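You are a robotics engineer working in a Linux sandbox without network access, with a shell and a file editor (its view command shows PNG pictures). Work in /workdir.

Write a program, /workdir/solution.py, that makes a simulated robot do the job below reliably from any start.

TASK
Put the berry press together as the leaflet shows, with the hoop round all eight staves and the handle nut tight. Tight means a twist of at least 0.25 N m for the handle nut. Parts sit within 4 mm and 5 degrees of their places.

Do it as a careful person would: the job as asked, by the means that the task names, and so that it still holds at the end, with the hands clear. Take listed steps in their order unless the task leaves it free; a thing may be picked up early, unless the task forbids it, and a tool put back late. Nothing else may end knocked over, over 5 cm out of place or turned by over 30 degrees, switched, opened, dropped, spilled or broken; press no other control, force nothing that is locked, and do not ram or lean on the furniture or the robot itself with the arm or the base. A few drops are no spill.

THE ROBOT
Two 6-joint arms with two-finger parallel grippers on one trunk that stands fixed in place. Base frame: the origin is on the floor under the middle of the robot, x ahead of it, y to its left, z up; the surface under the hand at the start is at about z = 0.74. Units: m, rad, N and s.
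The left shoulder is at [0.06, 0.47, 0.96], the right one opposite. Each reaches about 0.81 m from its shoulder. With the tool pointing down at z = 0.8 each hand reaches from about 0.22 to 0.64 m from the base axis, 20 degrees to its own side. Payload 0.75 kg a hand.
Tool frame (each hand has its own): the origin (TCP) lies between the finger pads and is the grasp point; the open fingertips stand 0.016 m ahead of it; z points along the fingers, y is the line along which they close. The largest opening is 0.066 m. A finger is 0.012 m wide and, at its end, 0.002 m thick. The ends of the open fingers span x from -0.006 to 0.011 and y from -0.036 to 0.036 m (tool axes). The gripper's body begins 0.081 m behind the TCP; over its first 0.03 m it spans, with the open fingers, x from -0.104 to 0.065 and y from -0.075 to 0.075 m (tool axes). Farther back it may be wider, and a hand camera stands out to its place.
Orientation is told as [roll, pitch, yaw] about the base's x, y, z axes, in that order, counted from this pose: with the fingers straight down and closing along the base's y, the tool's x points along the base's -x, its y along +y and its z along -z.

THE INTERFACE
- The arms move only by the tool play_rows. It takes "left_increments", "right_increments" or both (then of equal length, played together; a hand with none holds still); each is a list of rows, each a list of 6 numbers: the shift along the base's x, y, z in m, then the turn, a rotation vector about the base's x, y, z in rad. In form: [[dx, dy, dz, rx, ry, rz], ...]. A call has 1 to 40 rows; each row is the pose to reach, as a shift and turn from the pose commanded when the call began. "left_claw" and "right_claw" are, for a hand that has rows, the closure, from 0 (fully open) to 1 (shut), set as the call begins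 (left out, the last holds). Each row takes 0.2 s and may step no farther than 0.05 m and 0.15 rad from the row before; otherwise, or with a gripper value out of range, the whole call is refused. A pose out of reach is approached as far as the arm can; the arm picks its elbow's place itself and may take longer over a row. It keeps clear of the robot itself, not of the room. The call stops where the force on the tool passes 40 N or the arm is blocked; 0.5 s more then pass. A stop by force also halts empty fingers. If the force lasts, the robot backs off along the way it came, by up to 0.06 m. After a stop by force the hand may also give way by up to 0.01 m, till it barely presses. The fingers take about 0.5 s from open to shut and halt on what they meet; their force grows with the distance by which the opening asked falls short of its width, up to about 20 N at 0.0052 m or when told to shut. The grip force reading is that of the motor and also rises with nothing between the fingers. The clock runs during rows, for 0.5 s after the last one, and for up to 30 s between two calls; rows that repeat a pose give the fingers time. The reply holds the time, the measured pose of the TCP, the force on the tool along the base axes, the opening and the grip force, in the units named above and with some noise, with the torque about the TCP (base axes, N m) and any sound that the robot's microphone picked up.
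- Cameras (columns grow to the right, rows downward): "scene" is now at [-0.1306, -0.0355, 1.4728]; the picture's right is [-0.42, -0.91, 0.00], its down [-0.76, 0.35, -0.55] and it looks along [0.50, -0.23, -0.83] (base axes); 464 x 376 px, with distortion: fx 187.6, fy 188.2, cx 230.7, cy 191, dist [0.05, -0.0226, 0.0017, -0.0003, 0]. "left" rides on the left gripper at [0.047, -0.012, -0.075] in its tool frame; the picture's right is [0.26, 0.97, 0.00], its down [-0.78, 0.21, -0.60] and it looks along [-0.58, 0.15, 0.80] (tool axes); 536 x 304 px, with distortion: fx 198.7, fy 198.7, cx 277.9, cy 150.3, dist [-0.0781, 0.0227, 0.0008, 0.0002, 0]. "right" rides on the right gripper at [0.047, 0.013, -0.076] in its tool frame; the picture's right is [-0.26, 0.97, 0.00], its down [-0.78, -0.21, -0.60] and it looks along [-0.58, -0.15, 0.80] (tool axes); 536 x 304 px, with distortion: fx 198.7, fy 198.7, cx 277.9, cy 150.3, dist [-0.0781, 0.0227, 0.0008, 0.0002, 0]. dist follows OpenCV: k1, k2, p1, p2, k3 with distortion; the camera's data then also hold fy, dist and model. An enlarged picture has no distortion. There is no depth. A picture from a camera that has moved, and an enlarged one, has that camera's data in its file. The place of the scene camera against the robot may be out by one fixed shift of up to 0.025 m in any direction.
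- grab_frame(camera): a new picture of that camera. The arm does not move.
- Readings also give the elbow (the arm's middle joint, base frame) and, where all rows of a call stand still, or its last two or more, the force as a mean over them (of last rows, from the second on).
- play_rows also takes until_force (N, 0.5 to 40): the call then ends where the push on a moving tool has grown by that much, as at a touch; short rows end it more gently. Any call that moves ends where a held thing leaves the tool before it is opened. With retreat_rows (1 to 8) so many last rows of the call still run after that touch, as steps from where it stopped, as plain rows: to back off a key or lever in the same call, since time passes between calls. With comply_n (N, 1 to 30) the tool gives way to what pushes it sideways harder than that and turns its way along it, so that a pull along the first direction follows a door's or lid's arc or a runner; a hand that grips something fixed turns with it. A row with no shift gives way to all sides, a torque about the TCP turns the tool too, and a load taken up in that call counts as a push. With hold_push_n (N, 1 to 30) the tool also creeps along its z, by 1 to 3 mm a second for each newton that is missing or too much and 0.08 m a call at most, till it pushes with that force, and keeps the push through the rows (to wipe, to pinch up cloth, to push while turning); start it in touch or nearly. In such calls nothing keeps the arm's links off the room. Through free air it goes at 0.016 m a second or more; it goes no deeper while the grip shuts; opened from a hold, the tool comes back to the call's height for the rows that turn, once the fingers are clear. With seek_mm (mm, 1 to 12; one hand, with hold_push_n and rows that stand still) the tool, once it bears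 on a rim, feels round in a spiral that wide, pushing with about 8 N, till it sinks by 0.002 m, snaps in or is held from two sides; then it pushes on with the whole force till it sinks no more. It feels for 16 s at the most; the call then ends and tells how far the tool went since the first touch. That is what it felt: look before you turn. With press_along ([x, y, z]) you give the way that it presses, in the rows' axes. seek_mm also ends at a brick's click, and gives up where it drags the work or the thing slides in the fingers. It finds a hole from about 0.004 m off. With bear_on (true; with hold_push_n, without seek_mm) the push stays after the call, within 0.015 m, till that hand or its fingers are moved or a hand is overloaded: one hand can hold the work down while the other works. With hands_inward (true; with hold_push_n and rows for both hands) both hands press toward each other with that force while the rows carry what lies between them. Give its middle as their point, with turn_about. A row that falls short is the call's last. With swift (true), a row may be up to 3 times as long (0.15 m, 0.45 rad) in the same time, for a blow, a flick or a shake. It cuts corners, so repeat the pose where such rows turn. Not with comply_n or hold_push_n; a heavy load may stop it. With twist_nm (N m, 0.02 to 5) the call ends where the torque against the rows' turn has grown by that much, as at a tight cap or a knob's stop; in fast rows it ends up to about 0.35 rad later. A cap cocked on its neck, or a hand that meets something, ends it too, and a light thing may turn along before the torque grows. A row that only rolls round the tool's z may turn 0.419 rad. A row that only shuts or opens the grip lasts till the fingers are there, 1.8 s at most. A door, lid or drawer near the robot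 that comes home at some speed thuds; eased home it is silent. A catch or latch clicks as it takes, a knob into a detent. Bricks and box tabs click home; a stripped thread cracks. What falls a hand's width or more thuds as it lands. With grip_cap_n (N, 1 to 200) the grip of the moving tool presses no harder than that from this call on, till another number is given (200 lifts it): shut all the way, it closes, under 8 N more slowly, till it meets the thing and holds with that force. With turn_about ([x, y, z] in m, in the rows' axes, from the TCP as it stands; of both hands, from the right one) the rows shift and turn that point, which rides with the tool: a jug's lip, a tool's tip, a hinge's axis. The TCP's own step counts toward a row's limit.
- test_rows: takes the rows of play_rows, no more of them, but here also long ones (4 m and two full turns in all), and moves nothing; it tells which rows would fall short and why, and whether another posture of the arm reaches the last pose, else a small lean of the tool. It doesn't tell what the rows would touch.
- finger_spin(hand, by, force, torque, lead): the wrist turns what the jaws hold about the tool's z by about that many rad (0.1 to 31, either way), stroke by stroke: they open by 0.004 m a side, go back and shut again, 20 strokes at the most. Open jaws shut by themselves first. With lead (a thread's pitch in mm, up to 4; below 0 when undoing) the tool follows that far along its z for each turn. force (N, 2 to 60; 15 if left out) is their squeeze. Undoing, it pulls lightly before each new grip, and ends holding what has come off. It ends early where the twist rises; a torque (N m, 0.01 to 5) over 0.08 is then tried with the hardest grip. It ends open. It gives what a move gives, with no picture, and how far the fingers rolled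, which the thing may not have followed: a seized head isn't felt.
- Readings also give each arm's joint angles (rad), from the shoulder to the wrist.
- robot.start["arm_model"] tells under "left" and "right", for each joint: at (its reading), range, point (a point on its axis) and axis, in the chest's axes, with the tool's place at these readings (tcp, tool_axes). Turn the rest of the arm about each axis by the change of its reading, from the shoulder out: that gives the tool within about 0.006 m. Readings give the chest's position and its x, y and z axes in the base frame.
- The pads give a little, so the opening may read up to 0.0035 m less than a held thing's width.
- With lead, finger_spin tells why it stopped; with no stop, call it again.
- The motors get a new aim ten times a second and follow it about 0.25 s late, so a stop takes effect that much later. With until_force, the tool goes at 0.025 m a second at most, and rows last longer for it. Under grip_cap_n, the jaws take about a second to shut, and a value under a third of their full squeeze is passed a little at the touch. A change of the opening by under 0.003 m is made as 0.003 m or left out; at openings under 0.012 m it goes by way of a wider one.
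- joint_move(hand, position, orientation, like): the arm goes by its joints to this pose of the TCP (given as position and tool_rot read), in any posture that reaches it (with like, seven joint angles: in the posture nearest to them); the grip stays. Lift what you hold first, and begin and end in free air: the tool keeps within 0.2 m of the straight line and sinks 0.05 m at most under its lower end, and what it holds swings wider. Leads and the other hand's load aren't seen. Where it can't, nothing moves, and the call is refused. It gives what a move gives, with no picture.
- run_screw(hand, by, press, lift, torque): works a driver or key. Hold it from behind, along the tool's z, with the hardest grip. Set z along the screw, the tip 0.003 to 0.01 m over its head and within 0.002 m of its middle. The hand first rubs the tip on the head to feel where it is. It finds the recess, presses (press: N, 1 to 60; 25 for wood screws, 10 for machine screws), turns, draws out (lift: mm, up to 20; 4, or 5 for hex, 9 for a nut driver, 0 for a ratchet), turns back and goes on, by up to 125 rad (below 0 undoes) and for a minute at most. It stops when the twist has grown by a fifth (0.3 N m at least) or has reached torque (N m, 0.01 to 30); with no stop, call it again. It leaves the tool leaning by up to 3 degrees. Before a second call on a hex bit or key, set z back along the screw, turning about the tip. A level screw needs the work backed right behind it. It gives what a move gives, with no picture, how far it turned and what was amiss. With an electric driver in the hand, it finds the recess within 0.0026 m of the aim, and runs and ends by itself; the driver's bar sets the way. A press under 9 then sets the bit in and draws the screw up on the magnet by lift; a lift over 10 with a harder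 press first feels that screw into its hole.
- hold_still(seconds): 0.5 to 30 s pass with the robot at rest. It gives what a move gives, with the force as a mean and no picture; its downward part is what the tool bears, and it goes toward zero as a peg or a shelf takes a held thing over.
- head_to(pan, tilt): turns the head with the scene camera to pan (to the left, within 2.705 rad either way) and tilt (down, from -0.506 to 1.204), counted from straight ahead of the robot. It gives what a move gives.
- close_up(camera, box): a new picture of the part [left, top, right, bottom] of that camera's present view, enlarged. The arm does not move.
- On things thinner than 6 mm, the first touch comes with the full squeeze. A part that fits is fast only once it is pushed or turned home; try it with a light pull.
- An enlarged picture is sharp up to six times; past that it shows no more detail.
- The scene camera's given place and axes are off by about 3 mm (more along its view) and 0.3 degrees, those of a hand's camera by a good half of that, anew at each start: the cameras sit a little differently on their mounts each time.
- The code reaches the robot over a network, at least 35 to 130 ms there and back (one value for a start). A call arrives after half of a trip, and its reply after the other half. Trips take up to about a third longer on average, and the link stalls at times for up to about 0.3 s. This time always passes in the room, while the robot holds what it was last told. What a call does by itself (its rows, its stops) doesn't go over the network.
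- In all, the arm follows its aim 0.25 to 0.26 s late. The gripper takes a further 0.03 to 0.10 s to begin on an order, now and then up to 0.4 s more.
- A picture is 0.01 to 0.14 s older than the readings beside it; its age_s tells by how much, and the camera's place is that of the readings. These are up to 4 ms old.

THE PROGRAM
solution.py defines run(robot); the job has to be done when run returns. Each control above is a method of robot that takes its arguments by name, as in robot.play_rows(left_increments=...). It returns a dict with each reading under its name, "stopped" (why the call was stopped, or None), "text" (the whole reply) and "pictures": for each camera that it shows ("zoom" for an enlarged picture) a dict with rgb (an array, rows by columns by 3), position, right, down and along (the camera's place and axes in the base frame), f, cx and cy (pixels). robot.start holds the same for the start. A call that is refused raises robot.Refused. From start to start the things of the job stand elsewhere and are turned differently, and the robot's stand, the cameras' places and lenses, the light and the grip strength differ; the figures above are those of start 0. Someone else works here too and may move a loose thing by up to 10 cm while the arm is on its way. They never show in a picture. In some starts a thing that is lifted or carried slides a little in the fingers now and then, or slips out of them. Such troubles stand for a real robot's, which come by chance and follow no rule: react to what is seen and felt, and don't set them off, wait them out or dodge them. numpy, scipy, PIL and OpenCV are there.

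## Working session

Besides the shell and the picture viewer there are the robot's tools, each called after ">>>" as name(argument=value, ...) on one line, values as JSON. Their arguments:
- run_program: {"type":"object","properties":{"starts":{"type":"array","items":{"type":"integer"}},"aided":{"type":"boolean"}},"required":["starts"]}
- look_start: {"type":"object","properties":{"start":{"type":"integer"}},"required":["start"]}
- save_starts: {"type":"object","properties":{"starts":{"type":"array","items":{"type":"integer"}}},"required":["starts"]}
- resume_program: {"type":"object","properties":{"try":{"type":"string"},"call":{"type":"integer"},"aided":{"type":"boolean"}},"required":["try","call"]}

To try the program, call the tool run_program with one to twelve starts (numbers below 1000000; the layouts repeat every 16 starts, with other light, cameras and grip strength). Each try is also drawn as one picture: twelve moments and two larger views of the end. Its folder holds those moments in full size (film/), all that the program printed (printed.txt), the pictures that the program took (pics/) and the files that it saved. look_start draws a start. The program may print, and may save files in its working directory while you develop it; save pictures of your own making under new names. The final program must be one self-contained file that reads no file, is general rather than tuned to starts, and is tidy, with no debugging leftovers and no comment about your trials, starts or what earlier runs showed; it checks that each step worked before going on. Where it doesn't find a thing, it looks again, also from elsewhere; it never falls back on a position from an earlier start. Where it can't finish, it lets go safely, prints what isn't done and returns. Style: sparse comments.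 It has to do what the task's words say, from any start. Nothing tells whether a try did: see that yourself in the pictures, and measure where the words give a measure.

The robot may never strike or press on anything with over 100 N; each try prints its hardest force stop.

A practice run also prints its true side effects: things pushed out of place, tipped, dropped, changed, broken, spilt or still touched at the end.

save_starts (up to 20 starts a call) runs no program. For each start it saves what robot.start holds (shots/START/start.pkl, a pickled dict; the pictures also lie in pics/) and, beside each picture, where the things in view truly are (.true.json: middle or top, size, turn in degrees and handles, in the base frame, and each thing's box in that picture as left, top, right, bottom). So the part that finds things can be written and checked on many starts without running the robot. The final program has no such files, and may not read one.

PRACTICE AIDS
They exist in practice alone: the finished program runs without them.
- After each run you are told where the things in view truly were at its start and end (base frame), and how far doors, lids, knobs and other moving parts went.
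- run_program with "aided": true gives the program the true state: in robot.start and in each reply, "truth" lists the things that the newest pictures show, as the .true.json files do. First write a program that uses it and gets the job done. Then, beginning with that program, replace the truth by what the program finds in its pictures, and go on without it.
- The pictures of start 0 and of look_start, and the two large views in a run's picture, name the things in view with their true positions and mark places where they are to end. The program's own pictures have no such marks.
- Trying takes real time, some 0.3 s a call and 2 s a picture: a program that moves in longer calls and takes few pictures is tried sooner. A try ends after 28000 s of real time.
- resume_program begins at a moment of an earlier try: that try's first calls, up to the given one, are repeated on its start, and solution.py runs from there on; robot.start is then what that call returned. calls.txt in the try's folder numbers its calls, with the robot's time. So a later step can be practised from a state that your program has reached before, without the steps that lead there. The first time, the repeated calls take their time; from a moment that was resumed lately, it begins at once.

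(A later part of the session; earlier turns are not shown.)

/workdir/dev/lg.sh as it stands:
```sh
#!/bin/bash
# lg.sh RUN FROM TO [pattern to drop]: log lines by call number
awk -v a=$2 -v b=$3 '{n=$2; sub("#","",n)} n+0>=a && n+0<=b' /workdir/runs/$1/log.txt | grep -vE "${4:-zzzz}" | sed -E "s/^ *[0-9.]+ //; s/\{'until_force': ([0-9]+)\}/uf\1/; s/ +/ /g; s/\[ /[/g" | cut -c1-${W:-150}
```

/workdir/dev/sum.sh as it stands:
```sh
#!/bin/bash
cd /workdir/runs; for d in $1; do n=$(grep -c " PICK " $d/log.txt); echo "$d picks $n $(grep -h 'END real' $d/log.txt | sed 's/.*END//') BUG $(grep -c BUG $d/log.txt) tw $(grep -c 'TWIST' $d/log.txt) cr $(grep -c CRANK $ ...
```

>>> run_program(starts=[80,83,85,86,91,92,93,94], aided=true)

```text
start 80: the program ran to its end; ended at 1505 s after 1130 calls; force stops 0; side effects: none; picture: runs/039_start80/film.png
truly, at the start (base frame, m): screw sleeve middle [0.392, 0.131, 0.775], turned 34.0 degrees; oak pressing disc middle [0.537, -0.711, 0.754], turned -31.0 degrees; spacer block middle [0.551, -0.181, 0.749], turned 78.0 degrees; spacer block middle [0.509, 0.193, 0.749], turned 159.0 degrees; thrust head middle [0.379, -0.777, 0.748], turned 82.0 degrees; brass ring middle [0.326, -0.641, 0.744], turned -78.0 degrees; basket stave middle [0.384, -0.082, 0.79], turned 66.0 degrees; basket stave middle [0.398, 0.206, 0.79], turned -57.0 degrees; basket stave middle [0.367, -0.216, 0.79], turned 101.0 degrees; basket stave middle [0.46, 0.167, 0.746], turned 84.0 degrees; basket stave middle [0.316, -0.258, 0.79], turned 93.0 degrees; basket stave middle [0.58, 0.19, 0.746], turned -92.0 degrees; basket stave middle [0.434, -0.156, 0.79], turned -141.0 degrees; basket stave middle [0.31, 0.073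, 0.79], turned -122.0 degrees; iron hoop middle [0.453, -0.484, 0.748], turned -24.0 degrees; handle nut middle [0.678, -0.306, 0.752], turned 5.0 degrees
truly, at the end (base frame, m): screw sleeve middle [0.494, -0.3, 0.811], turned 34.0 degrees; oak pressing disc middle [0.495, -0.3, 0.86], turned -10.0 degrees; spacer block middle [0.496, -0.3, 0.883], turned 151.0 degrees; spacer block middle [0.495, -0.301, 0.901], turned 167.0 degrees; thrust head middle [0.495, -0.3, 0.918], turned 144.0 degrees; brass ring middle [0.496, -0.301, 0.93], turned -161.0 degrees; basket stave middle [0.536, -0.259, 0.826], turned 45.0 degrees; basket stave middle [0.495, -0.358, 0.826], turned 90.0 degrees; basket stave middle [0.553, -0.3, 0.826], turned -180.0 degrees; basket stave middle [0.455, -0.341, 0.826], turned -135.0 degrees; basket stave middle [0.495, -0.242, 0.826], turned -90.0 degrees; basket stave middle [0.454, -0.259, 0.826], turned 135.0 degrees; basket stave middle [0.536, -0.341, 0.826], turned -45.0 degrees; basket stave middle [0.437, -0.3, 0.826], turned -180.0 degrees; iron hoop middle [0.494, -0.301, 0.864], turned -90.0 degrees; handle nut middle [0.495, -0.3, 0.946], turned -49.0 degrees
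The press is together and its handle nut is tight.

start 83: the program ran to its end; ended at 1083 s after 853 calls; force stops 0; side effects: none; picture: runs/039_start83/film.png
truly, at the start (base frame, m): screw sleeve middle [0.424, -0.201, 0.775], turned 167.0 degrees; oak pressing disc middle [0.322, -0.537, 0.754], turned 133.0 degrees; spacer block middle [0.382, -0.046, 0.749], turned -96.0 degrees; spacer block middle [0.334, 0.095, 0.749], turned 5.0 degrees; thrust head middle [0.278, -0.855, 0.748], turned -178.0 degrees; brass ring middle [0.329, -0.707, 0.744], turned -98.0 degrees; basket stave middle [0.607, 0.035, 0.79], turned -37.0 degrees; basket stave middle [0.274, -0.201, 0.79], turned -27.0 degrees; basket stave middle [0.319, -0.415, 0.79], turned 138.0 degrees; basket stave middle [0.667, -0.124, 0.79], turned 76.0 degrees; basket stave middle [0.543, -0.191, 0.79], turned 135.0 degrees; basket stave middle [0.546, 0.112, 0.79], turned -14.0 degrees; basket stave middle [0.562, -0.299, 0.79], turned 50.0 degrees; basket stave middle [0.479, -0.227, 0.79], turned -53.0 degrees; iron hoop middle [0.501, -0.566, 0.748], turned 89.0 degrees; handle nut middle [0.271, -0.307, 0.752], turned -108.0 degrees
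truly, at the end (base frame, m): screw sleeve middle [0.445, -0.35, 0.811], turned -38.0 degrees; oak pressing disc middle [0.446, -0.35, 0.86], turned 180.0 degrees; spacer block middle [0.446, -0.35, 0.883], turned -96.0 degrees; spacer block middle [0.446, -0.351, 0.901], turned -100.0 degrees; thrust head middle [0.446, -0.351, 0.918], turned 97.0 degrees; brass ring middle [0.446, -0.349, 0.93], turned 110.0 degrees; basket stave middle [0.445, -0.408, 0.826], turned -90.0 degrees; basket stave middle [0.445, -0.292, 0.826], turned -90.0 degrees; basket stave middle [0.404, -0.392, 0.826], turned 45.0 degrees; basket stave middle [0.387, -0.35, 0.826], turned 0.0 degrees; basket stave middle [0.503, -0.35, 0.826], turned 0.0 degrees; basket stave middle [0.404, -0.309, 0.826], turned 134.0 degrees; basket stave middle [0.486, -0.309, 0.826], turned -135.0 degrees; basket stave middle [0.485, -0.391, 0.826], turned -45.0 degrees; iron hoop middle [0.445, -0.35, 0.864], turned -90.0 degrees; handle nut middle [0.445, -0.35, 0.946], turned -2.0 degrees
The press is together and its handle nut is tight.

start 85: the program ran to its end; ended at 1128 s after 914 calls; force stops 0; side effects: none; picture: runs/039_start85/film.png
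truly, at the start (base frame, m): screw sleeve middle [0.363, 0.148, 0.775], turned 88.0 degrees; oak pressing disc middle [0.332, -0.416, 0.754], turned 88.0 degrees; spacer block middle [0.29, -0.038, 0.749], turned 175.0 degrees; spacer block middle [0.321, 0.24, 0.749], turned -127.0 degrees; thrust head middle [0.448, -0.663, 0.748], turned 172.0 degrees; brass ring middle [0.374, -0.59, 0.744], turned -76.0 degrees; basket stave middle [0.341, 0.052, 0.79], turned -178.0 degrees; basket stave middle [0.449, 0.231, 0.79], turned 46.0 degrees; basket stave middle [0.605, 0.205, 0.79], turned -102.0 degrees; basket stave middle [0.424, -0.107, 0.79], turned 162.0 degrees; basket stave middle [0.37, -0.035, 0.79], turned -113.0 degrees; basket stave middle [0.565, 0.01, 0.79], turned -129.0 degrees; basket stave middle [0.564, -0.165, 0.79], turned -72.0 degrees; basket stave middle [0.555, -0.211, 0.79], turned 93.0 degrees; iron hoop middle [0.535, -0.415, 0.748], turned 80.0 degrees; handle nut middle [0.287, -0.165, 0.752], turned 66.0 degrees
truly, at the end (base frame, m): screw sleeve middle [0.446, -0.249, 0.811], turned 157.0 degrees; oak pressing disc middle [0.445, -0.25, 0.86], turned -46.0 degrees; spacer block middle [0.446, -0.25, 0.883], turned 174.0 degrees; spacer block middle [0.445, -0.249, 0.901], turned -100.0 degrees; thrust head middle [0.444, -0.251, 0.918], turned -68.0 degrees; brass ring middle [0.444, -0.25, 0.93], turned 67.0 degrees; basket stave middle [0.486, -0.291, 0.826], turned 135.0 degrees; basket stave middle [0.445, -0.308, 0.826], turned -90.0 degrees; basket stave middle [0.404, -0.209, 0.826], turned -45.0 degrees; basket stave middle [0.503, -0.25, 0.826], turned -180.0 degrees; basket stave middle [0.446, -0.192, 0.826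], turned 90.0 degrees; basket stave middle [0.387, -0.25, 0.826], turned -180.0 degrees; basket stave middle [0.486, -0.209, 0.826], turned -135.0 degrees; basket stave middle [0.404, -0.291, 0.826], turned 45.0 degrees; iron hoop middle [0.445, -0.25, 0.864], turned 90.0 degrees; handle nut middle [0.445, -0.25, 0.946], turned -44.0 degrees
The press is together and its handle nut is tight.

start 86: the program ran to its end; ended at 1411 s after 1130 calls; force stops 0; side effects: none; picture: runs/039_start86/film.png
truly, at the start (base frame, m): screw sleeve middle [0.572, 0.167, 0.775], turned -116.0 degrees; oak pressing disc middle [0.346, -0.33, 0.754], turned -61.0 degrees; spacer block middle [0.612, 0.082, 0.749], turned 123.0 degrees; spacer block middle [0.322, 0.302, 0.749], turned -21.0 degrees; thrust head middle [0.3, -0.523, 0.748], turned -153.0 degrees; brass ring middle [0.44, -0.601, 0.744], turned -121.0 degrees; basket stave middle [0.277, 0.075, 0.79], turned 17.0 degrees; basket stave middle [0.26, -0.15, 0.746], turned 8.0 degrees; basket stave middle [0.283, -0.086, 0.79], turned -41.0 degrees; basket stave middle [0.35, 0.217, 0.79], turned -90.0 degrees; basket stave middle [0.298, 0.16, 0.79], turned -53.0 degrees; basket stave middle [0.608, -0.117, 0.79], turned -140.0 degrees; basket stave middle [0.415, 0.316, 0.79], turned -82.0 degrees; basket stave middle [0.493, 0.34, 0.79], turned -101.0 degrees; iron hoop middle [0.53, -0.399, 0.748], turned -6.0 degrees; handle nut middle [0.388, 0.003, 0.752], turned -93.0 degrees
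truly, at the end (base frame, m): screw sleeve middle [0.446, -0.151, 0.811], turned -93.0 degrees; oak pressing disc middle [0.446, -0.149, 0.86], turned 165.0 degrees; spacer block middle [0.446, -0.15, 0.901], turned 101.0 degrees; spacer block middle [0.445, -0.151, 0.883], turned -118.0 degrees; thrust head middle [0.445, -0.15, 0.918], turned 114.0 degrees; brass ring middle [0.445, -0.151, 0.93], turned 103.0 degrees; basket stave middle [0.485, -0.109, 0.826], turned -135.0 degrees; basket stave middle [0.387, -0.15, 0.826], turned 0.0 degrees; basket stave middle [0.503, -0.15, 0.826], turned 180.0 degrees; basket stave middle [0.445, -0.209, 0.826], turned 90.0 degrees; basket stave middle [0.445, -0.092, 0.826], turned -90.0 degrees; basket stave middle [0.404, -0.191, 0.826], turned -134.0 degrees; basket stave middle [0.486, -0.191, 0.826], turned 136.0 degrees; basket stave middle [0.404, -0.109, 0.826], turned 135.0 degrees; iron hoop middle [0.446, -0.15, 0.864], turned 90.0 degrees; handle nut middle [0.445, -0.15, 0.946], turned 25.0 degrees
The press is together and its handle nut is tight.

start 91: the program ran to its end; ended at 1281 s after 1045 calls; force stops 0; side effects: none; picture: runs/039_start91/film.png
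truly, at the start (base frame, m): screw sleeve middle [0.328, 0.208, 0.775], turned -26.0 degrees; oak pressing disc middle [0.381, -0.208, 0.754], turned -106.0 degrees; spacer block middle [0.36, 0.061, 0.749], turned 66.0 degrees; spacer block middle [0.684, 0.308, 0.749], turned -169.0 degrees; thrust head middle [0.357, -0.342, 0.748], turned 57.0 degrees; brass ring middle [0.52, -0.507, 0.744], turned -97.0 degrees; basket stave middle [0.397, 0.196, 0.79], turned 27.0 degrees; basket stave middle [0.425, 0.261, 0.79], turned 155.0 degrees; basket stave middle [0.521, 0.458, 0.746], turned -163.0 degrees; basket stave middle [0.318, -0.074, 0.79], turned -173.0 degrees; basket stave middle [0.497, 0.09, 0.79], turned -106.0 degrees; basket stave middle [0.454, 0.423, 0.746], turned -126.0 degrees; basket stave middle [0.339, -0.004, 0.79], turned -114.0 degrees; basket stave middle [0.429, 0.415, 0.79], turned -162.0 degrees; iron hoop middle [0.569, -0.355, 0.748], turned -162.0 degrees; handle nut middle [0.602, -0.133, 0.752], turned 29.0 degrees
truly, at the end (base frame, m): screw sleeve middle [0.495, -0.049, 0.811], turned -104.0 degrees; oak pressing disc middle [0.381, -0.208, 0.754], turned -106.0 degrees; spacer block middle [0.36, 0.061, 0.749], turned 66.0 degrees; spacer block middle [0.684, 0.308, 0.749], turned -169.0 degrees; thrust head middle [0.357, -0.342, 0.748], turned 57.0 degrees; brass ring middle [0.52, -0.507, 0.744], turned -97.0 degrees; basket stave middle [0.454, -0.009, 0.826], turned -45.0 degrees; basket stave middle [0.495, 0.008, 0.826], turned 90.0 degrees; basket stave middle [0.521, 0.458, 0.746], turned -163.0 degrees; basket stave middle [0.553, -0.05, 0.826], turned 180.0 degrees; basket stave middle [0.536, -0.009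, 0.826], turned -135.0 degrees; basket stave middle [0.495, -0.108, 0.826], turned 90.0 degrees; basket stave middle [0.536, -0.091, 0.826], turned -45.0 degrees; basket stave middle [0.437, -0.05, 0.826], turned 0.0 degrees; iron hoop middle [0.569, -0.355, 0.748], turned -162.0 degrees; handle nut middle [0.602, -0.133, 0.752], turned 29.0 degrees
Not done: 1 x stave not fitted; 1 x hoop not fitted; 1 x pressing disc not fitted; 1 x spacer not fitted; 1 x spacer not fitted; 1 x thrust head not fitted; 1 x brass ring not fitted; 1 x handle nut not fitted; the handle nut is not tight. Last setback: no stave is to be seen.

start 92: the program ran to its end; ended at 1245 s after 1038 calls; force stops 0; side effects: none; picture: runs/039_start92/film.png
truly, at the start (base frame, m): screw sleeve middle [0.359, -0.213, 0.775], turned -94.0 degrees; oak pressing disc middle [0.359, -0.313, 0.754], turned 102.0 degrees; spacer block middle [0.398, 0.031, 0.749], turned 108.0 degrees; spacer block middle [0.354, 0.176, 0.749], turned 167.0 degrees; thrust head middle [0.385, -0.458, 0.748], turned -84.0 degrees; brass ring middle [0.377, -0.548, 0.744], turned -98.0 degrees; basket stave middle [0.59, -0.027, 0.79], turned -179.0 degrees; basket stave middle [0.689, 0.228, 0.79], turned 102.0 degrees; basket stave middle [0.308, -0.157, 0.79], turned 75.0 degrees; basket stave middle [0.31, 0.098, 0.79], turned -29.0 degrees; basket stave middle [0.398, -0.11, 0.79], turned -24.0 degrees; basket stave middle [0.462, -0.032, 0.79], turned 71.0 degrees; basket stave middle [0.437, 0.205, 0.79], turned 176.0 degrees; basket stave middle [0.659, -0.148, 0.79], turned -36.0 degrees; iron hoop middle [0.575, -0.397, 0.748], turned -124.0 degrees; handle nut middle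 [0.344, -0.071, 0.752], turned 76.0 degrees
truly, at the end (base frame, m): screw sleeve middle [0.494, -0.151, 0.811], turned 161.0 degrees; oak pressing disc middle [0.359, -0.313, 0.754], turned 102.0 degrees; spacer block middle [0.398, 0.031, 0.749], turned 108.0 degrees; spacer block middle [0.354, 0.176, 0.749], turned 167.0 degrees; thrust head middle [0.385, -0.458, 0.748], turned -84.0 degrees; brass ring middle [0.377, -0.548, 0.744], turned -98.0 degrees; basket stave middle [0.456, -0.111, 0.826], turned 135.0 degrees; basket stave middle [0.495, -0.205, 0.826], turned -90.0 degrees; basket stave middle [0.55, -0.15, 0.826], turned -180.0 degrees; basket stave middle [0.44, -0.15, 0.826], turned 0.0 degrees; basket stave middle [0.534, -0.189, 0.826], turned -45.0 degrees; basket stave middle [0.495, -0.095, 0.826], turned 90.0 degrees; basket stave middle [0.534, -0.112, 0.826], turned -135.0 degrees; basket stave middle [0.456, -0.189, 0.826], turned 45.0 degrees; iron hoop middle [0.496, -0.15, 0.818], turned -90.0 degrees; handle nut middle [0.344, -0.071, 0.752], turned 76.0 degrees
Not done: 1 x hoop not fitted; 1 x pressing disc not fitted; 1 x spacer not fitted; 1 x spacer not fitted; 1 x thrust head not fitted; 1 x brass ring not fitted; 1 x handle nut not fitted; the handle nut is not tight. Last setback: no hoop is to be seen.

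start 93: the program ran to its end; ended at 1195 s after 960 calls; force stops 0; side effects: none; picture: runs/039_start93/film.png
truly, at the start (base frame, m): screw sleeve middle [0.685, -0.223, 0.775], turned -1.0 degrees; oak pressing disc middle [0.357, -0.491, 0.754], turned -46.0 degrees; spacer block middle [0.349, -0.206, 0.749], turned 163.0 degrees; spacer block middle [0.393, 0.115, 0.749], turned 83.0 degrees; thrust head middle [0.579, -0.66, 0.748], turned 76.0 degrees; brass ring middle [0.505, -0.646, 0.744], turned -62.0 degrees; basket stave middle [0.654, -0.302, 0.79], turned 10.0 degrees; basket stave middle [0.325, 0.177, 0.79], turned 112.0 degrees; basket stave middle [0.709, -0.169, 0.79], turned -25.0 degrees; basket stave middle [0.655, -0.371, 0.79], turned -163.0 degrees; basket stave middle [0.418, -0.108, 0.79], turned 177.0 degrees; basket stave middle [0.632, -0.217, 0.79], turned -116.0 degrees; basket stave middle [0.675, 0.139, 0.79], turned 167.0 degrees; basket stave middle [0.393, -0.02, 0.79], turned -175.0 degrees; iron hoop middle [0.564, -0.508, 0.748], turned 177.0 degrees; handle nut middle [0.331, -0.296, 0.752], turned 31.0 degrees
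truly, at the end (base frame, m): screw sleeve middle [0.496, -0.299, 0.811], turned 116.0 degrees; oak pressing disc middle [0.495, -0.3, 0.86], turned 179.0 degrees; spacer block middle [0.495, -0.3, 0.883], turned 147.0 degrees; spacer block middle [0.495, -0.299, 0.901], turned 98.0 degrees; thrust head middle [0.494, -0.301, 0.918], turned -149.0 degrees; brass ring middle [0.494, -0.301, 0.93], turned -90.0 degrees; basket stave middle [0.495, -0.242, 0.826], turned -90.0 degrees; basket stave middle [0.454, -0.341, 0.826], turned -135.0 degrees; basket stave middle [0.495, -0.358, 0.826], turned 90.0 degrees; basket stave middle [0.437, -0.3, 0.826], turned 180.0 degrees; basket stave middle [0.553, -0.3, 0.826], turned -180.0 degrees; basket stave middle [0.536, -0.259, 0.826], turned -135.0 degrees; basket stave middle [0.454, -0.259, 0.826], turned -45.0 degrees; basket stave middle [0.536, -0.341, 0.826], turned 135.0 degrees; iron hoop middle [0.496, -0.3, 0.864], turned 90.0 degrees; handle nut middle [0.495, -0.3, 0.946], turned -56.0 degrees
The press is together and its handle nut is tight.

start 94: the program ran to its end; ended at 1479 s after 1225 calls; force stops 0; side effects: none; picture: runs/039_start94/film.png
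truly, at the start (base frame, m): screw sleeve middle [0.356, 0.203, 0.775], turned 70.0 degrees; oak pressing disc middle [0.277, -0.364, 0.754], turned 86.0 degrees; spacer block middle [0.285, 0.103, 0.749], turned 50.0 degrees; spacer block middle [0.561, 0.009, 0.749], turned -128.0 degrees; thrust head middle [0.301, -0.585, 0.748], turned 135.0 degrees; brass ring middle [0.458, -0.598, 0.744], turned -81.0 degrees; basket stave middle [0.618, -0.181, 0.79], turned 173.0 degrees; basket stave middle [0.601, -0.115, 0.79], turned 89.0 degrees; basket stave middle [0.691, 0.163, 0.79], turned -26.0 degrees; basket stave middle [0.37, 0.297, 0.79], turned -114.0 degrees; basket stave middle [0.435, 0.345, 0.79], turned 3.0 degrees; basket stave middle [0.556, -0.076, 0.79], turned -84.0 degrees; basket stave middle [0.324, -0.024, 0.79], turned -10.0 degrees; basket stave middle [0.531, 0.337, 0.746], turned -117.0 degrees; iron hoop middle [0.433, -0.36, 0.748], turned -93.0 degrees; handle nut middle [0.597, -0.296, 0.752], turned 21.0 degrees
truly, at the end (base frame, m): screw sleeve middle [0.445, -0.15, 0.811], turned 123.0 degrees; oak pressing disc middle [0.277, -0.364, 0.754], turned 86.0 degrees; spacer block middle [0.285, 0.103, 0.749], turned 50.0 degrees; spacer block middle [0.561, 0.009, 0.749], turned -128.0 degrees; thrust head middle [0.301, -0.585, 0.748], turned 135.0 degrees; brass ring middle [0.458, -0.598, 0.744], turned -81.0 degrees; basket stave middle [0.406, -0.188, 0.826], turned -135.0 degrees; basket stave middle [0.484, -0.111, 0.826], turned 45.0 degrees; basket stave middle [0.445, -0.205, 0.826], turned 90.0 degrees; basket stave middle [0.406, -0.111, 0.826], turned 135.0 degrees; basket stave middle [0.39, -0.15, 0.826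], turned 0.0 degrees; basket stave middle [0.484, -0.188, 0.826], turned -45.0 degrees; basket stave middle [0.5, -0.15, 0.826], turned 0.0 degrees; basket stave middle [0.445, -0.095, 0.826], turned 90.0 degrees; iron hoop middle [0.445, -0.15, 0.817], turned 90.0 degrees; handle nut middle [0.597, -0.296, 0.752], turned 21.0 degrees
Not done: 1 x hoop not fitted; 1 x pressing disc not fitted; 1 x spacer not fitted; 1 x spacer not fitted; 1 x thrust head not fitted; 1 x brass ring not fitted; 1 x handle nut not fitted; the handle nut is not tight. Last setback: no hoop is to be seen.
```

```bash
cd /workdir; cp -r src /tmp/src_v8; dev/sum.sh '039*'
```

```text
039_start80 picks 25  real 2446 BUG 0 tw 1 cr 1: [ in row 7 (right hand): the held thing left the tool; the commanded pos x1 @822] [the stave is not where it was x1 @385] [the hoop is not where it was x1 @620] [ in row 5 (right hand): the held thing left the tool; the commanded pos x1 @661] 
    HOOP truth [-0.9  1.2 -0.5] [([0.494, -0.301, 0.864], -90.0, 0)] [0, 0, 0, 0, 0, 0, 0, 0]
 M 1.00  M -0.16  M -0.11 
039_start83 picks 18  real 1914 BUG 0 tw 1 cr 1: 
    HOOP truth [-0.2 -0.1 -0.5] [([0.445, -0.35, 0.864], -90.0, 0)] [0, 1, 0, 0, 0, 0, 0, 0]
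 M 0.89  M -0.12  M -0.08 
039_start85 picks 19  real 1913 BUG 0 tw 1 cr 1: 
    HOOP truth [-0.6 -0.1 -0.5] [([0.445, -0.25, 0.864], 90.0, 0)] [0, 1, 0, 0, 0, 0, 0, 0]
 M 0.90  M -0.16  M 0.12 
039_start86 picks 25  real 2371 BUG 0 tw 2 cr 1: [the hoop is not where it was x1 @652] [the spacer is not where it was x1 @775] [the hoop slipped out of the fingers x1 @627] 
    HOOP truth [-0.2  0.4 -0.5] [([0.446, -0.15, 0.864], 90.0, 0)] [1, 0, 0, 0, 0, 0, 0, 0]
 M 0.91  M -0.15  M -0.10 
039_start91 picks 17  real 2198 BUG 0 tw 0 cr 0: [the stave is not where it was x8 @487] [no stave is to be seen x4 @690] 

039_start92 picks 11  real 2030 BUG 0 tw 0 cr 0: [the hoop did not stay in its seat x1 @603] [no hoop is to be seen x9 @648] 

039_start93 picks 20  real 2142 BUG 0 tw 1 cr 1: [the stave is not where it was x1 @259] [the handle nut has been moved x1 @853] 
    HOOP truth [-1.3  0.1 -0.5] [([0.496, -0.3, 0.864], 90.0, 0)] [1, 0, 0, 0, 0, 0, 0, 0]
 M 1.03  M 0.04  M -0.11 
039_start94 picks 12  real 2521 BUG 0 tw 0 cr 0: [the hoop did not stay in its seat x1 @772] [no hoop is to be seen x9 @819] 
```

```bash
cd /workdir
W=150 dev/lg.sh 039_start92 555 604 | grep -v "refit\|HEADREST" | sed 's/ q [0-9.]* [0-9.]*//' | cut -c1-125 | tail -52
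```

```text
#555 play r 1 err [-0.6 -1.5 -0.4] [-0. 0.1 -0.3] F [3.7 0.6 0.2] gap 49.9 
#558 play r 4 err [2. 0.4 1.2] [0.2 -0.5 0. ] F [-8. 0.5 2.9] gap 49.9 
#559 play r 1 err [1.5 0.1 -0. ] [0. -0.2 -0. ] F [-3.2 -0.7 3.3] gap 49.9 
#562 play r 1 p err [-0.1 0.5 0.3] [-0.2 0.1 0.1] F [-6.8 -0.1 3.4] gap 49.9 
#563 play r 1 p err [0.3 -0.3 0.2] [0. -0.2 0.1] F [-8.9 0.1 3.9] gap 49.9 
#564 play r 1 p err [0.1 0.2 0.5] [-0.1 0.1 0.1] F [-8.3 0.3 3.6] gap 49.9 
#565 play r 1 err [1.3 0.8 0.2] [0.1 -0.3 -0.1] F [-1. 0.3 3.8] gap 49.9 
#566 play r 1 err [-0.4 -0. -0.5] [0.1 -0. -0.3] F [2.5 1.9 0.8] gap 49.9 
#567 play r 3 err [-0.5 -0.3 -0.2] [-0.1 0.1 -0. ] F [-3.2 0.9 1.5] gap 33.6 
#568 play r 4 err [-5.4 -1.5 -7.8] [-0.3 1.5 0.1] F [2.6 0.1 -11. ] gap 33.6 
#570 load sup 0.77 seen 224 [-0.3 -0.9 -0.7] [0.4 0.1 -0.2] truth [0.2 2.3 -2.1]
#571 play r 13 mFalse err [6. -0.4 -6.9] [-0.2 0.5 0.2] F [9.9 4.4 -1. ] gap 33.9 
#573 press sup 0.88 seen 624 [-0.9 0.5 -0.5] [-0. 0.2 0.1]
#574 press(scene) sup 0.82 seen 1184 [0.9 -0.2 -0.9] [0.1 -0. -0.2]
#575 load sup 0.83 seen 531 [-1. 0.1 6.7] [-2.8 -0. -0.3] truth [-0.8 0.5 -0.1]
#576 play r 8 err [-0.9 -0.9 8. ] [0.3 -0.7 -0.1] F [0.4 0.9 0.8] gap 33.9 
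#578 press sup 0.89 seen 509 [-0.7 1. -0.1] [0. 0.1 0.3]
#579 press(scene) sup 0.81 seen 1020 [0.7 -0.2 -0.6] [0.1 -0. -0.2]
#580 load sup 0.82 seen 506 [-0.1 0.3 -0.2] [-0.2 -0.1 -0. ] truth [-0.4 1.1 0.1]
#581 play r 1 err [-1. 0.4 0.1] [0.2 0. 0.1] F [0.5 0.7 0.4] gap 33.9 
#582 play r 1 err [-0.4 0.1 -1.4] [0.2 0.3 -0. ] F [-11.4 -5. -3.8] gap 33.9 
#583 play r 2 err [0.8 -0.9 1.4] [-0.1 -0.1 -0.1] F [1.2 0.9 0.7] gap 33.9 
#584 play r 1 err [-0.7 0.8 -0.6] [0.1 -0.2 0. ] F [1.3 0.7 0.3] gap 33.9 
#585 play r 1 err [-0.5 -0.7 -1.2] [-0.1 0.1 -0.1] F [-10.2 -3.8 -3.7] gap 33.9 
#586 play r 1 err [-0.8 0.1 -0.7] [0.2 0.2 0.1] F [-10.2 -4. -4.8] gap 33.9 
#587 play r 1 p err [2.2 -0.9 1.6] [-0. -0.2 -0.1] F [1.4 0.8 0.3] gap 33.9 
#588 play r 4 u7 p err [-0.7 0.2 0.2] [0.1 -0.4 0.3] F [2.1 1.4 0.7] gap 33.9 
#588 feel left 0.3 [-1. 0.2 0.2]
#590 press sup 0.82 seen 491 [-0.6 0.9 -0.8] [-0.2 -0.1 0.5]
#591 press(scene) sup 0.75 seen 938 [0.4 -0.3 0. ] [0. -0. -0.2]
#592 load sup 0.79 seen 326 [-0.2 -0.1 0.7] [-0.4 0.6 -0.2] truth [-0.8 0.7 -0.9]
#593 play r 1 err [-0.8 -0.8 -0.9] [-0.2 0.3 -0. ] F [-9.4 -4.8 -4.6] gap 33.9 
#594 play r 1 err [-0.8 1.3 -0.7] [0.3 0.2 -0.1] F [-4.7 -3.1 -4.2] gap 33.9 
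#595 play r 1 err [0.4 -0.2 -0.3] [-0.2 -0.1 0.3] F [-5.7 -3. -5.9] gap 33.9 
#596 play r 1 err [0.9 0.9 1.4] [0.2 -0.4 0. ] F [-1.9 -0.7 -1.6] gap 33.9 
#597 play r 1 err [-0.6 0. 0.8] [0.1 0. 0. ] F [0.8 0.9 0.5] gap 33.9 
#598 play r 3 err [0.7 -1.5 0.2] [-0.1 -0. -0.1] F [-2.9 -1.4 -0.2] gap 39.7 
#599 play r 6 err [2.6 2.1 3.9] [0.9 -0.5 -0. ] F [0.6 -0.6 -4.8] gap 39.7 
#601 press sup 0.43 seen 917 [-0.7 0.6 0.1] [0.3 0.2 -0.1]
#601 SITS hoop False sup 0.29 seen 169 [1.2 -0.5 -0.2] [0.6 1.2 1.9]
#602 play r 27 mFalse err [2.9 1.8 9.9] [-0.6 2.4 -0.3] F [6.2 -0.6 4.5] gap 39.7 
#603 press(scene) sup 0.37 seen 1293 [0.2 -0.2 -0.5] [0. -0. -0.]
#603 SITS(scene) hoop False sup 0.06 seen 280 [-0.3 -1.5 0. ] [0.5 -0.3 -0.1]
#603 TROUBLE the hoop did not stay in its seat
#603 FREE [(None, 22.0), (None, 39.7)]
```

```bash
cd /workdir; W=150 dev/lg.sh 039_start94 700 773 | grep -v "refit\|HEADREST" | sed 's/ q [0-9.]* [0-9.]*//' | cut -c1-125 | sed -n '/PICK hoop/,$p' | tail -62
```

```text
#716 PICK hoop right at [422.4 -350.7 748. ] rest 0 w 34 tilt 28 skew 0 cost 0.7 to [433.7 -140. 855.5] None real 1487
#717 play r 10 mFalse err [-3.5 -0.9 6.1] [0.7 0.1 -0.1] F [2. 0.6 3.2] gap 50.0 
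#718 play r 1 err [-0.5 1.2 -1.3] [0.3 0.1 -0.1] F [-12. -1.1 2.1] gap 50.0 
#721 play r 4 err [-0.9 -0.2 -1.2] [-0.1 -0.3 0.1] F [1. 0. 3.3] gap 50.0 
#724 play r 1 p err [0.2 0.5 0.4] [0.1 0.1 0. ] F [3.1 -0.6 3.6] gap 50.0 
#725 play r 1 p err [-1. -0.4 -0.1] [0.1 -0. 0.1] F [1.8 -0.2 2.6] gap 50.0 
#726 play r 1 p err [0. -0.5 -0.8] [0.1 -0.1 0. ] F [2.1 -1. 3.1] gap 50.0 
#727 play r 3 err [-1.3 0.1 -0.7] [-0. 0.4 -0.1] F [-2. -1.6 3.4] gap 33.8 
#728 play r 4 err [-2.3 0.2 -6.3] [-0.2 0.8 0.1] F [9.6 0.5 -10.2] gap 33.8 
#730 load sup 0.87 seen 67 [0. 0. 1.1] [0. 0.1 0.2] truth [0.7 1.1 0.2]
#731 play r 17 m err [5.8 2.9 -4.2] [1.1 2.5 -0.3] F [0.4 -0.2 -8.8] gap 33.8 
#732 play r 17 mFalse err [3.7 -0.4 -4.9] [-2. 3.7 -0.3] F [0.6 1.6 0. ] gap 33.8 
#734 press sup 0.87 seen 513 [0.8 0.2 -0.2] [0.2 -0. -0. ]
#735 press(scene) sup 0.81 seen 1008 [0.4 0.1 -0.2] [-0. 0. 0.]
#736 load sup 0.80 seen 301 [-2.1 -0.2 5. ] [0.8 0.2 0.4] truth [0.1 0.2 0.2]
#737 play r 8 err [0.3 -3.3 -0. ] [-0. 0. -0.3] F [1.4 0.4 1.2] gap 33.8 
#739 press sup 0.76 seen 387 [0.6 0.4 0.4] [0.2 -0. -0. ]
#740 press(scene) sup 0.78 seen 560 [0.1 0.2 0.1] [-0. -0. 0.]
#741 load sup 0.83 seen 173 [-0.1 -0.2 -0.5] [0.3 -0.3 0.3] truth [-0.2 0.9 1.3]
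#742 play r 1 err [-0.8 0.8 0.1] [0.1 0. 0.2] F [-0.6 -2.4 -0.4] gap 33.8 
#743 play r 1 err [-1.2 -0.6 -1.6] [-0.2 0. -0.1] F [-6. -9.4 -4.1] gap 33.8 
#744 play r 1 err [-0.6 0.7 -0.5] [0. -0.1 -0.2] F [-6.9 -9.3 -4.4] gap 33.8 
#745 play r 1 err [1.1 -0.4 -0.5] [-0. 0. -0.1] F [-5.5 -5.6 -5.3] gap 33.8 
#746 play r 3 err [0.9 -0.6 0.8] [-0.1 -0.1 0.3] F [1. 1. 0.7] gap 33.8 
#747 play r 1 err [-1.2 -0.8 -1.4] [-0.3 0.1 -0.3] F [-8. -12.3 -2.6] gap 33.8 
#748 play r 1 err [-0.3 1. -0.5] [-0.1 -0.1 0.3] F [-8.2 -8.6 -4.4] gap 33.8 
#749 play r 1 err [-0.4 -1.3 -1.2] [-0.2 0.6 -0.4] F [-4. -5.5 -6.2] gap 33.8 
#750 play r 1 err [2.5 0.5 -0.2] [0.3 -0.4 0.1] F [7.1 8.7 -5.1] gap 33.8 
#751 play r 1 err [-0.2 0.1 -2.2] [0.1 0.2 0.1] F [7.1 10.7 -5.5] gap 33.8 
#752 play r 1 p err [-0.9 0.7 3.7] [-0. -0.2 0. ] F [0.1 -0.6 -0.1] gap 33.8 
#753 play r 4 u7 p err [-0.4 1.1 1.1] [0. -0. 0.3] F [1. 1.8 0.4] gap 33.8 
#753 feel left 1.1 [0.1 1.1 1.1]
#755 press sup 0.88 seen 325 [0.5 0.7 0.4] [0.3 0. 0. ]
#756 press(scene) sup 0.79 seen 464 [-0.1 0.3 0.3] [0. -0. -0.]
#757 load sup 0.82 seen 160 [0.2 -0. -0.2] [0.3 -0.3 0. ] truth [-1. 1. 1.]
#758 play r 1 err [-0.1 -1.3 -1.3] [-0.3 0. -0.3] F [3.7 4.4 -1.6] gap 33.8 
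#759 play r 1 err [-0.1 -0.9 -2.7] [-0.2 0.1 -0.2] F [7.3 10.4 -5. ] gap 33.8 
#760 play r 1 err [-1.1 -2.1 -2.7] [-0.5 0.4 -0.1] F [-2.7 -3. -8.7] gap 33.8 
#761 play r 1 err [0.3 0.3 -0.5] [-0.1 -0. 0.1] F [-0.8 -1.4 -8.4] gap 33.8 
#762 play r 1 err [0.6 1.2 0.9] [0.3 -0.2 0.4] F [6.9 10.2 -6.2] gap 33.8 
#763 play r 1 err [-1. -1.8 -2. ] [-0.3 0.3 -0.3] F [0.2 -1. -8.8] gap 33.8 
#764 play r 1 err [0.6 0.8 0. ] [0.3 -0.1 -0.2] F [2.8 2.8 -8.6] gap 33.8 
#765 play r 1 err [0.3 0.2 0.2] [-0. -0.1 -0.2] F [5.5 8. -8.4] gap 33.8 
#766 play r 1 err [-1. 0.2 -1.3] [-0.1 0.1 0.6] F [8.4 11.7 -6.8] gap 33.8 
#767 play r 3 err [-0.6 0.7 3.6] [0.2 -0.2 0.4] F [4.7 7.2 -4.2] gap 39.6 
#768 play r 7 err [1.5 0.1 -3. ] [-0.8 0.1 -0.1] F [0.7 -0.4 -6.6] gap 39.6 
#770 creep [-0. 0.2 1.3]
#770 press sup 0.53 seen 659 [0.5 0.6 0.6] [0. -0.1 0.2]
#770 SITS hoop False sup 0.20 seen 108 [-0.9 1.8 -0. ] [-0.6 -0.3 0.1]
#771 play r 28 mFalse err [3.1 5.1 16.5] [-1.9 2.2 -1.1] F [6. -0.2 5.6] gap 39.6 
#772 press(scene) sup 0.36 seen 1315 [0.1 0. 0. ] [0.1 -0. -0.1]
#772 SITS(scene) hoop False sup 0.07 seen 273 [0.4 -0.6 0.4] [0.3 0.2 -0.5]
#772 TROUBLE the hoop did not stay in its seat
#772 FREE [(None, 49.0), (None, 39.6)]
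```

```bash
cd /workdir; wc -l src/*.py; ls
```

```text
  246 src/a_geom.py
  171 src/b_see.py
  164 src/c_find.py
  160 src/d_arm.py
  187 src/e_plan.py
  290 src/f_hand.py
  580 src/g_job.py
 1798 total
__pycache__
dev
pics
runs
shots
solution.py
src
start0
tab.py
```

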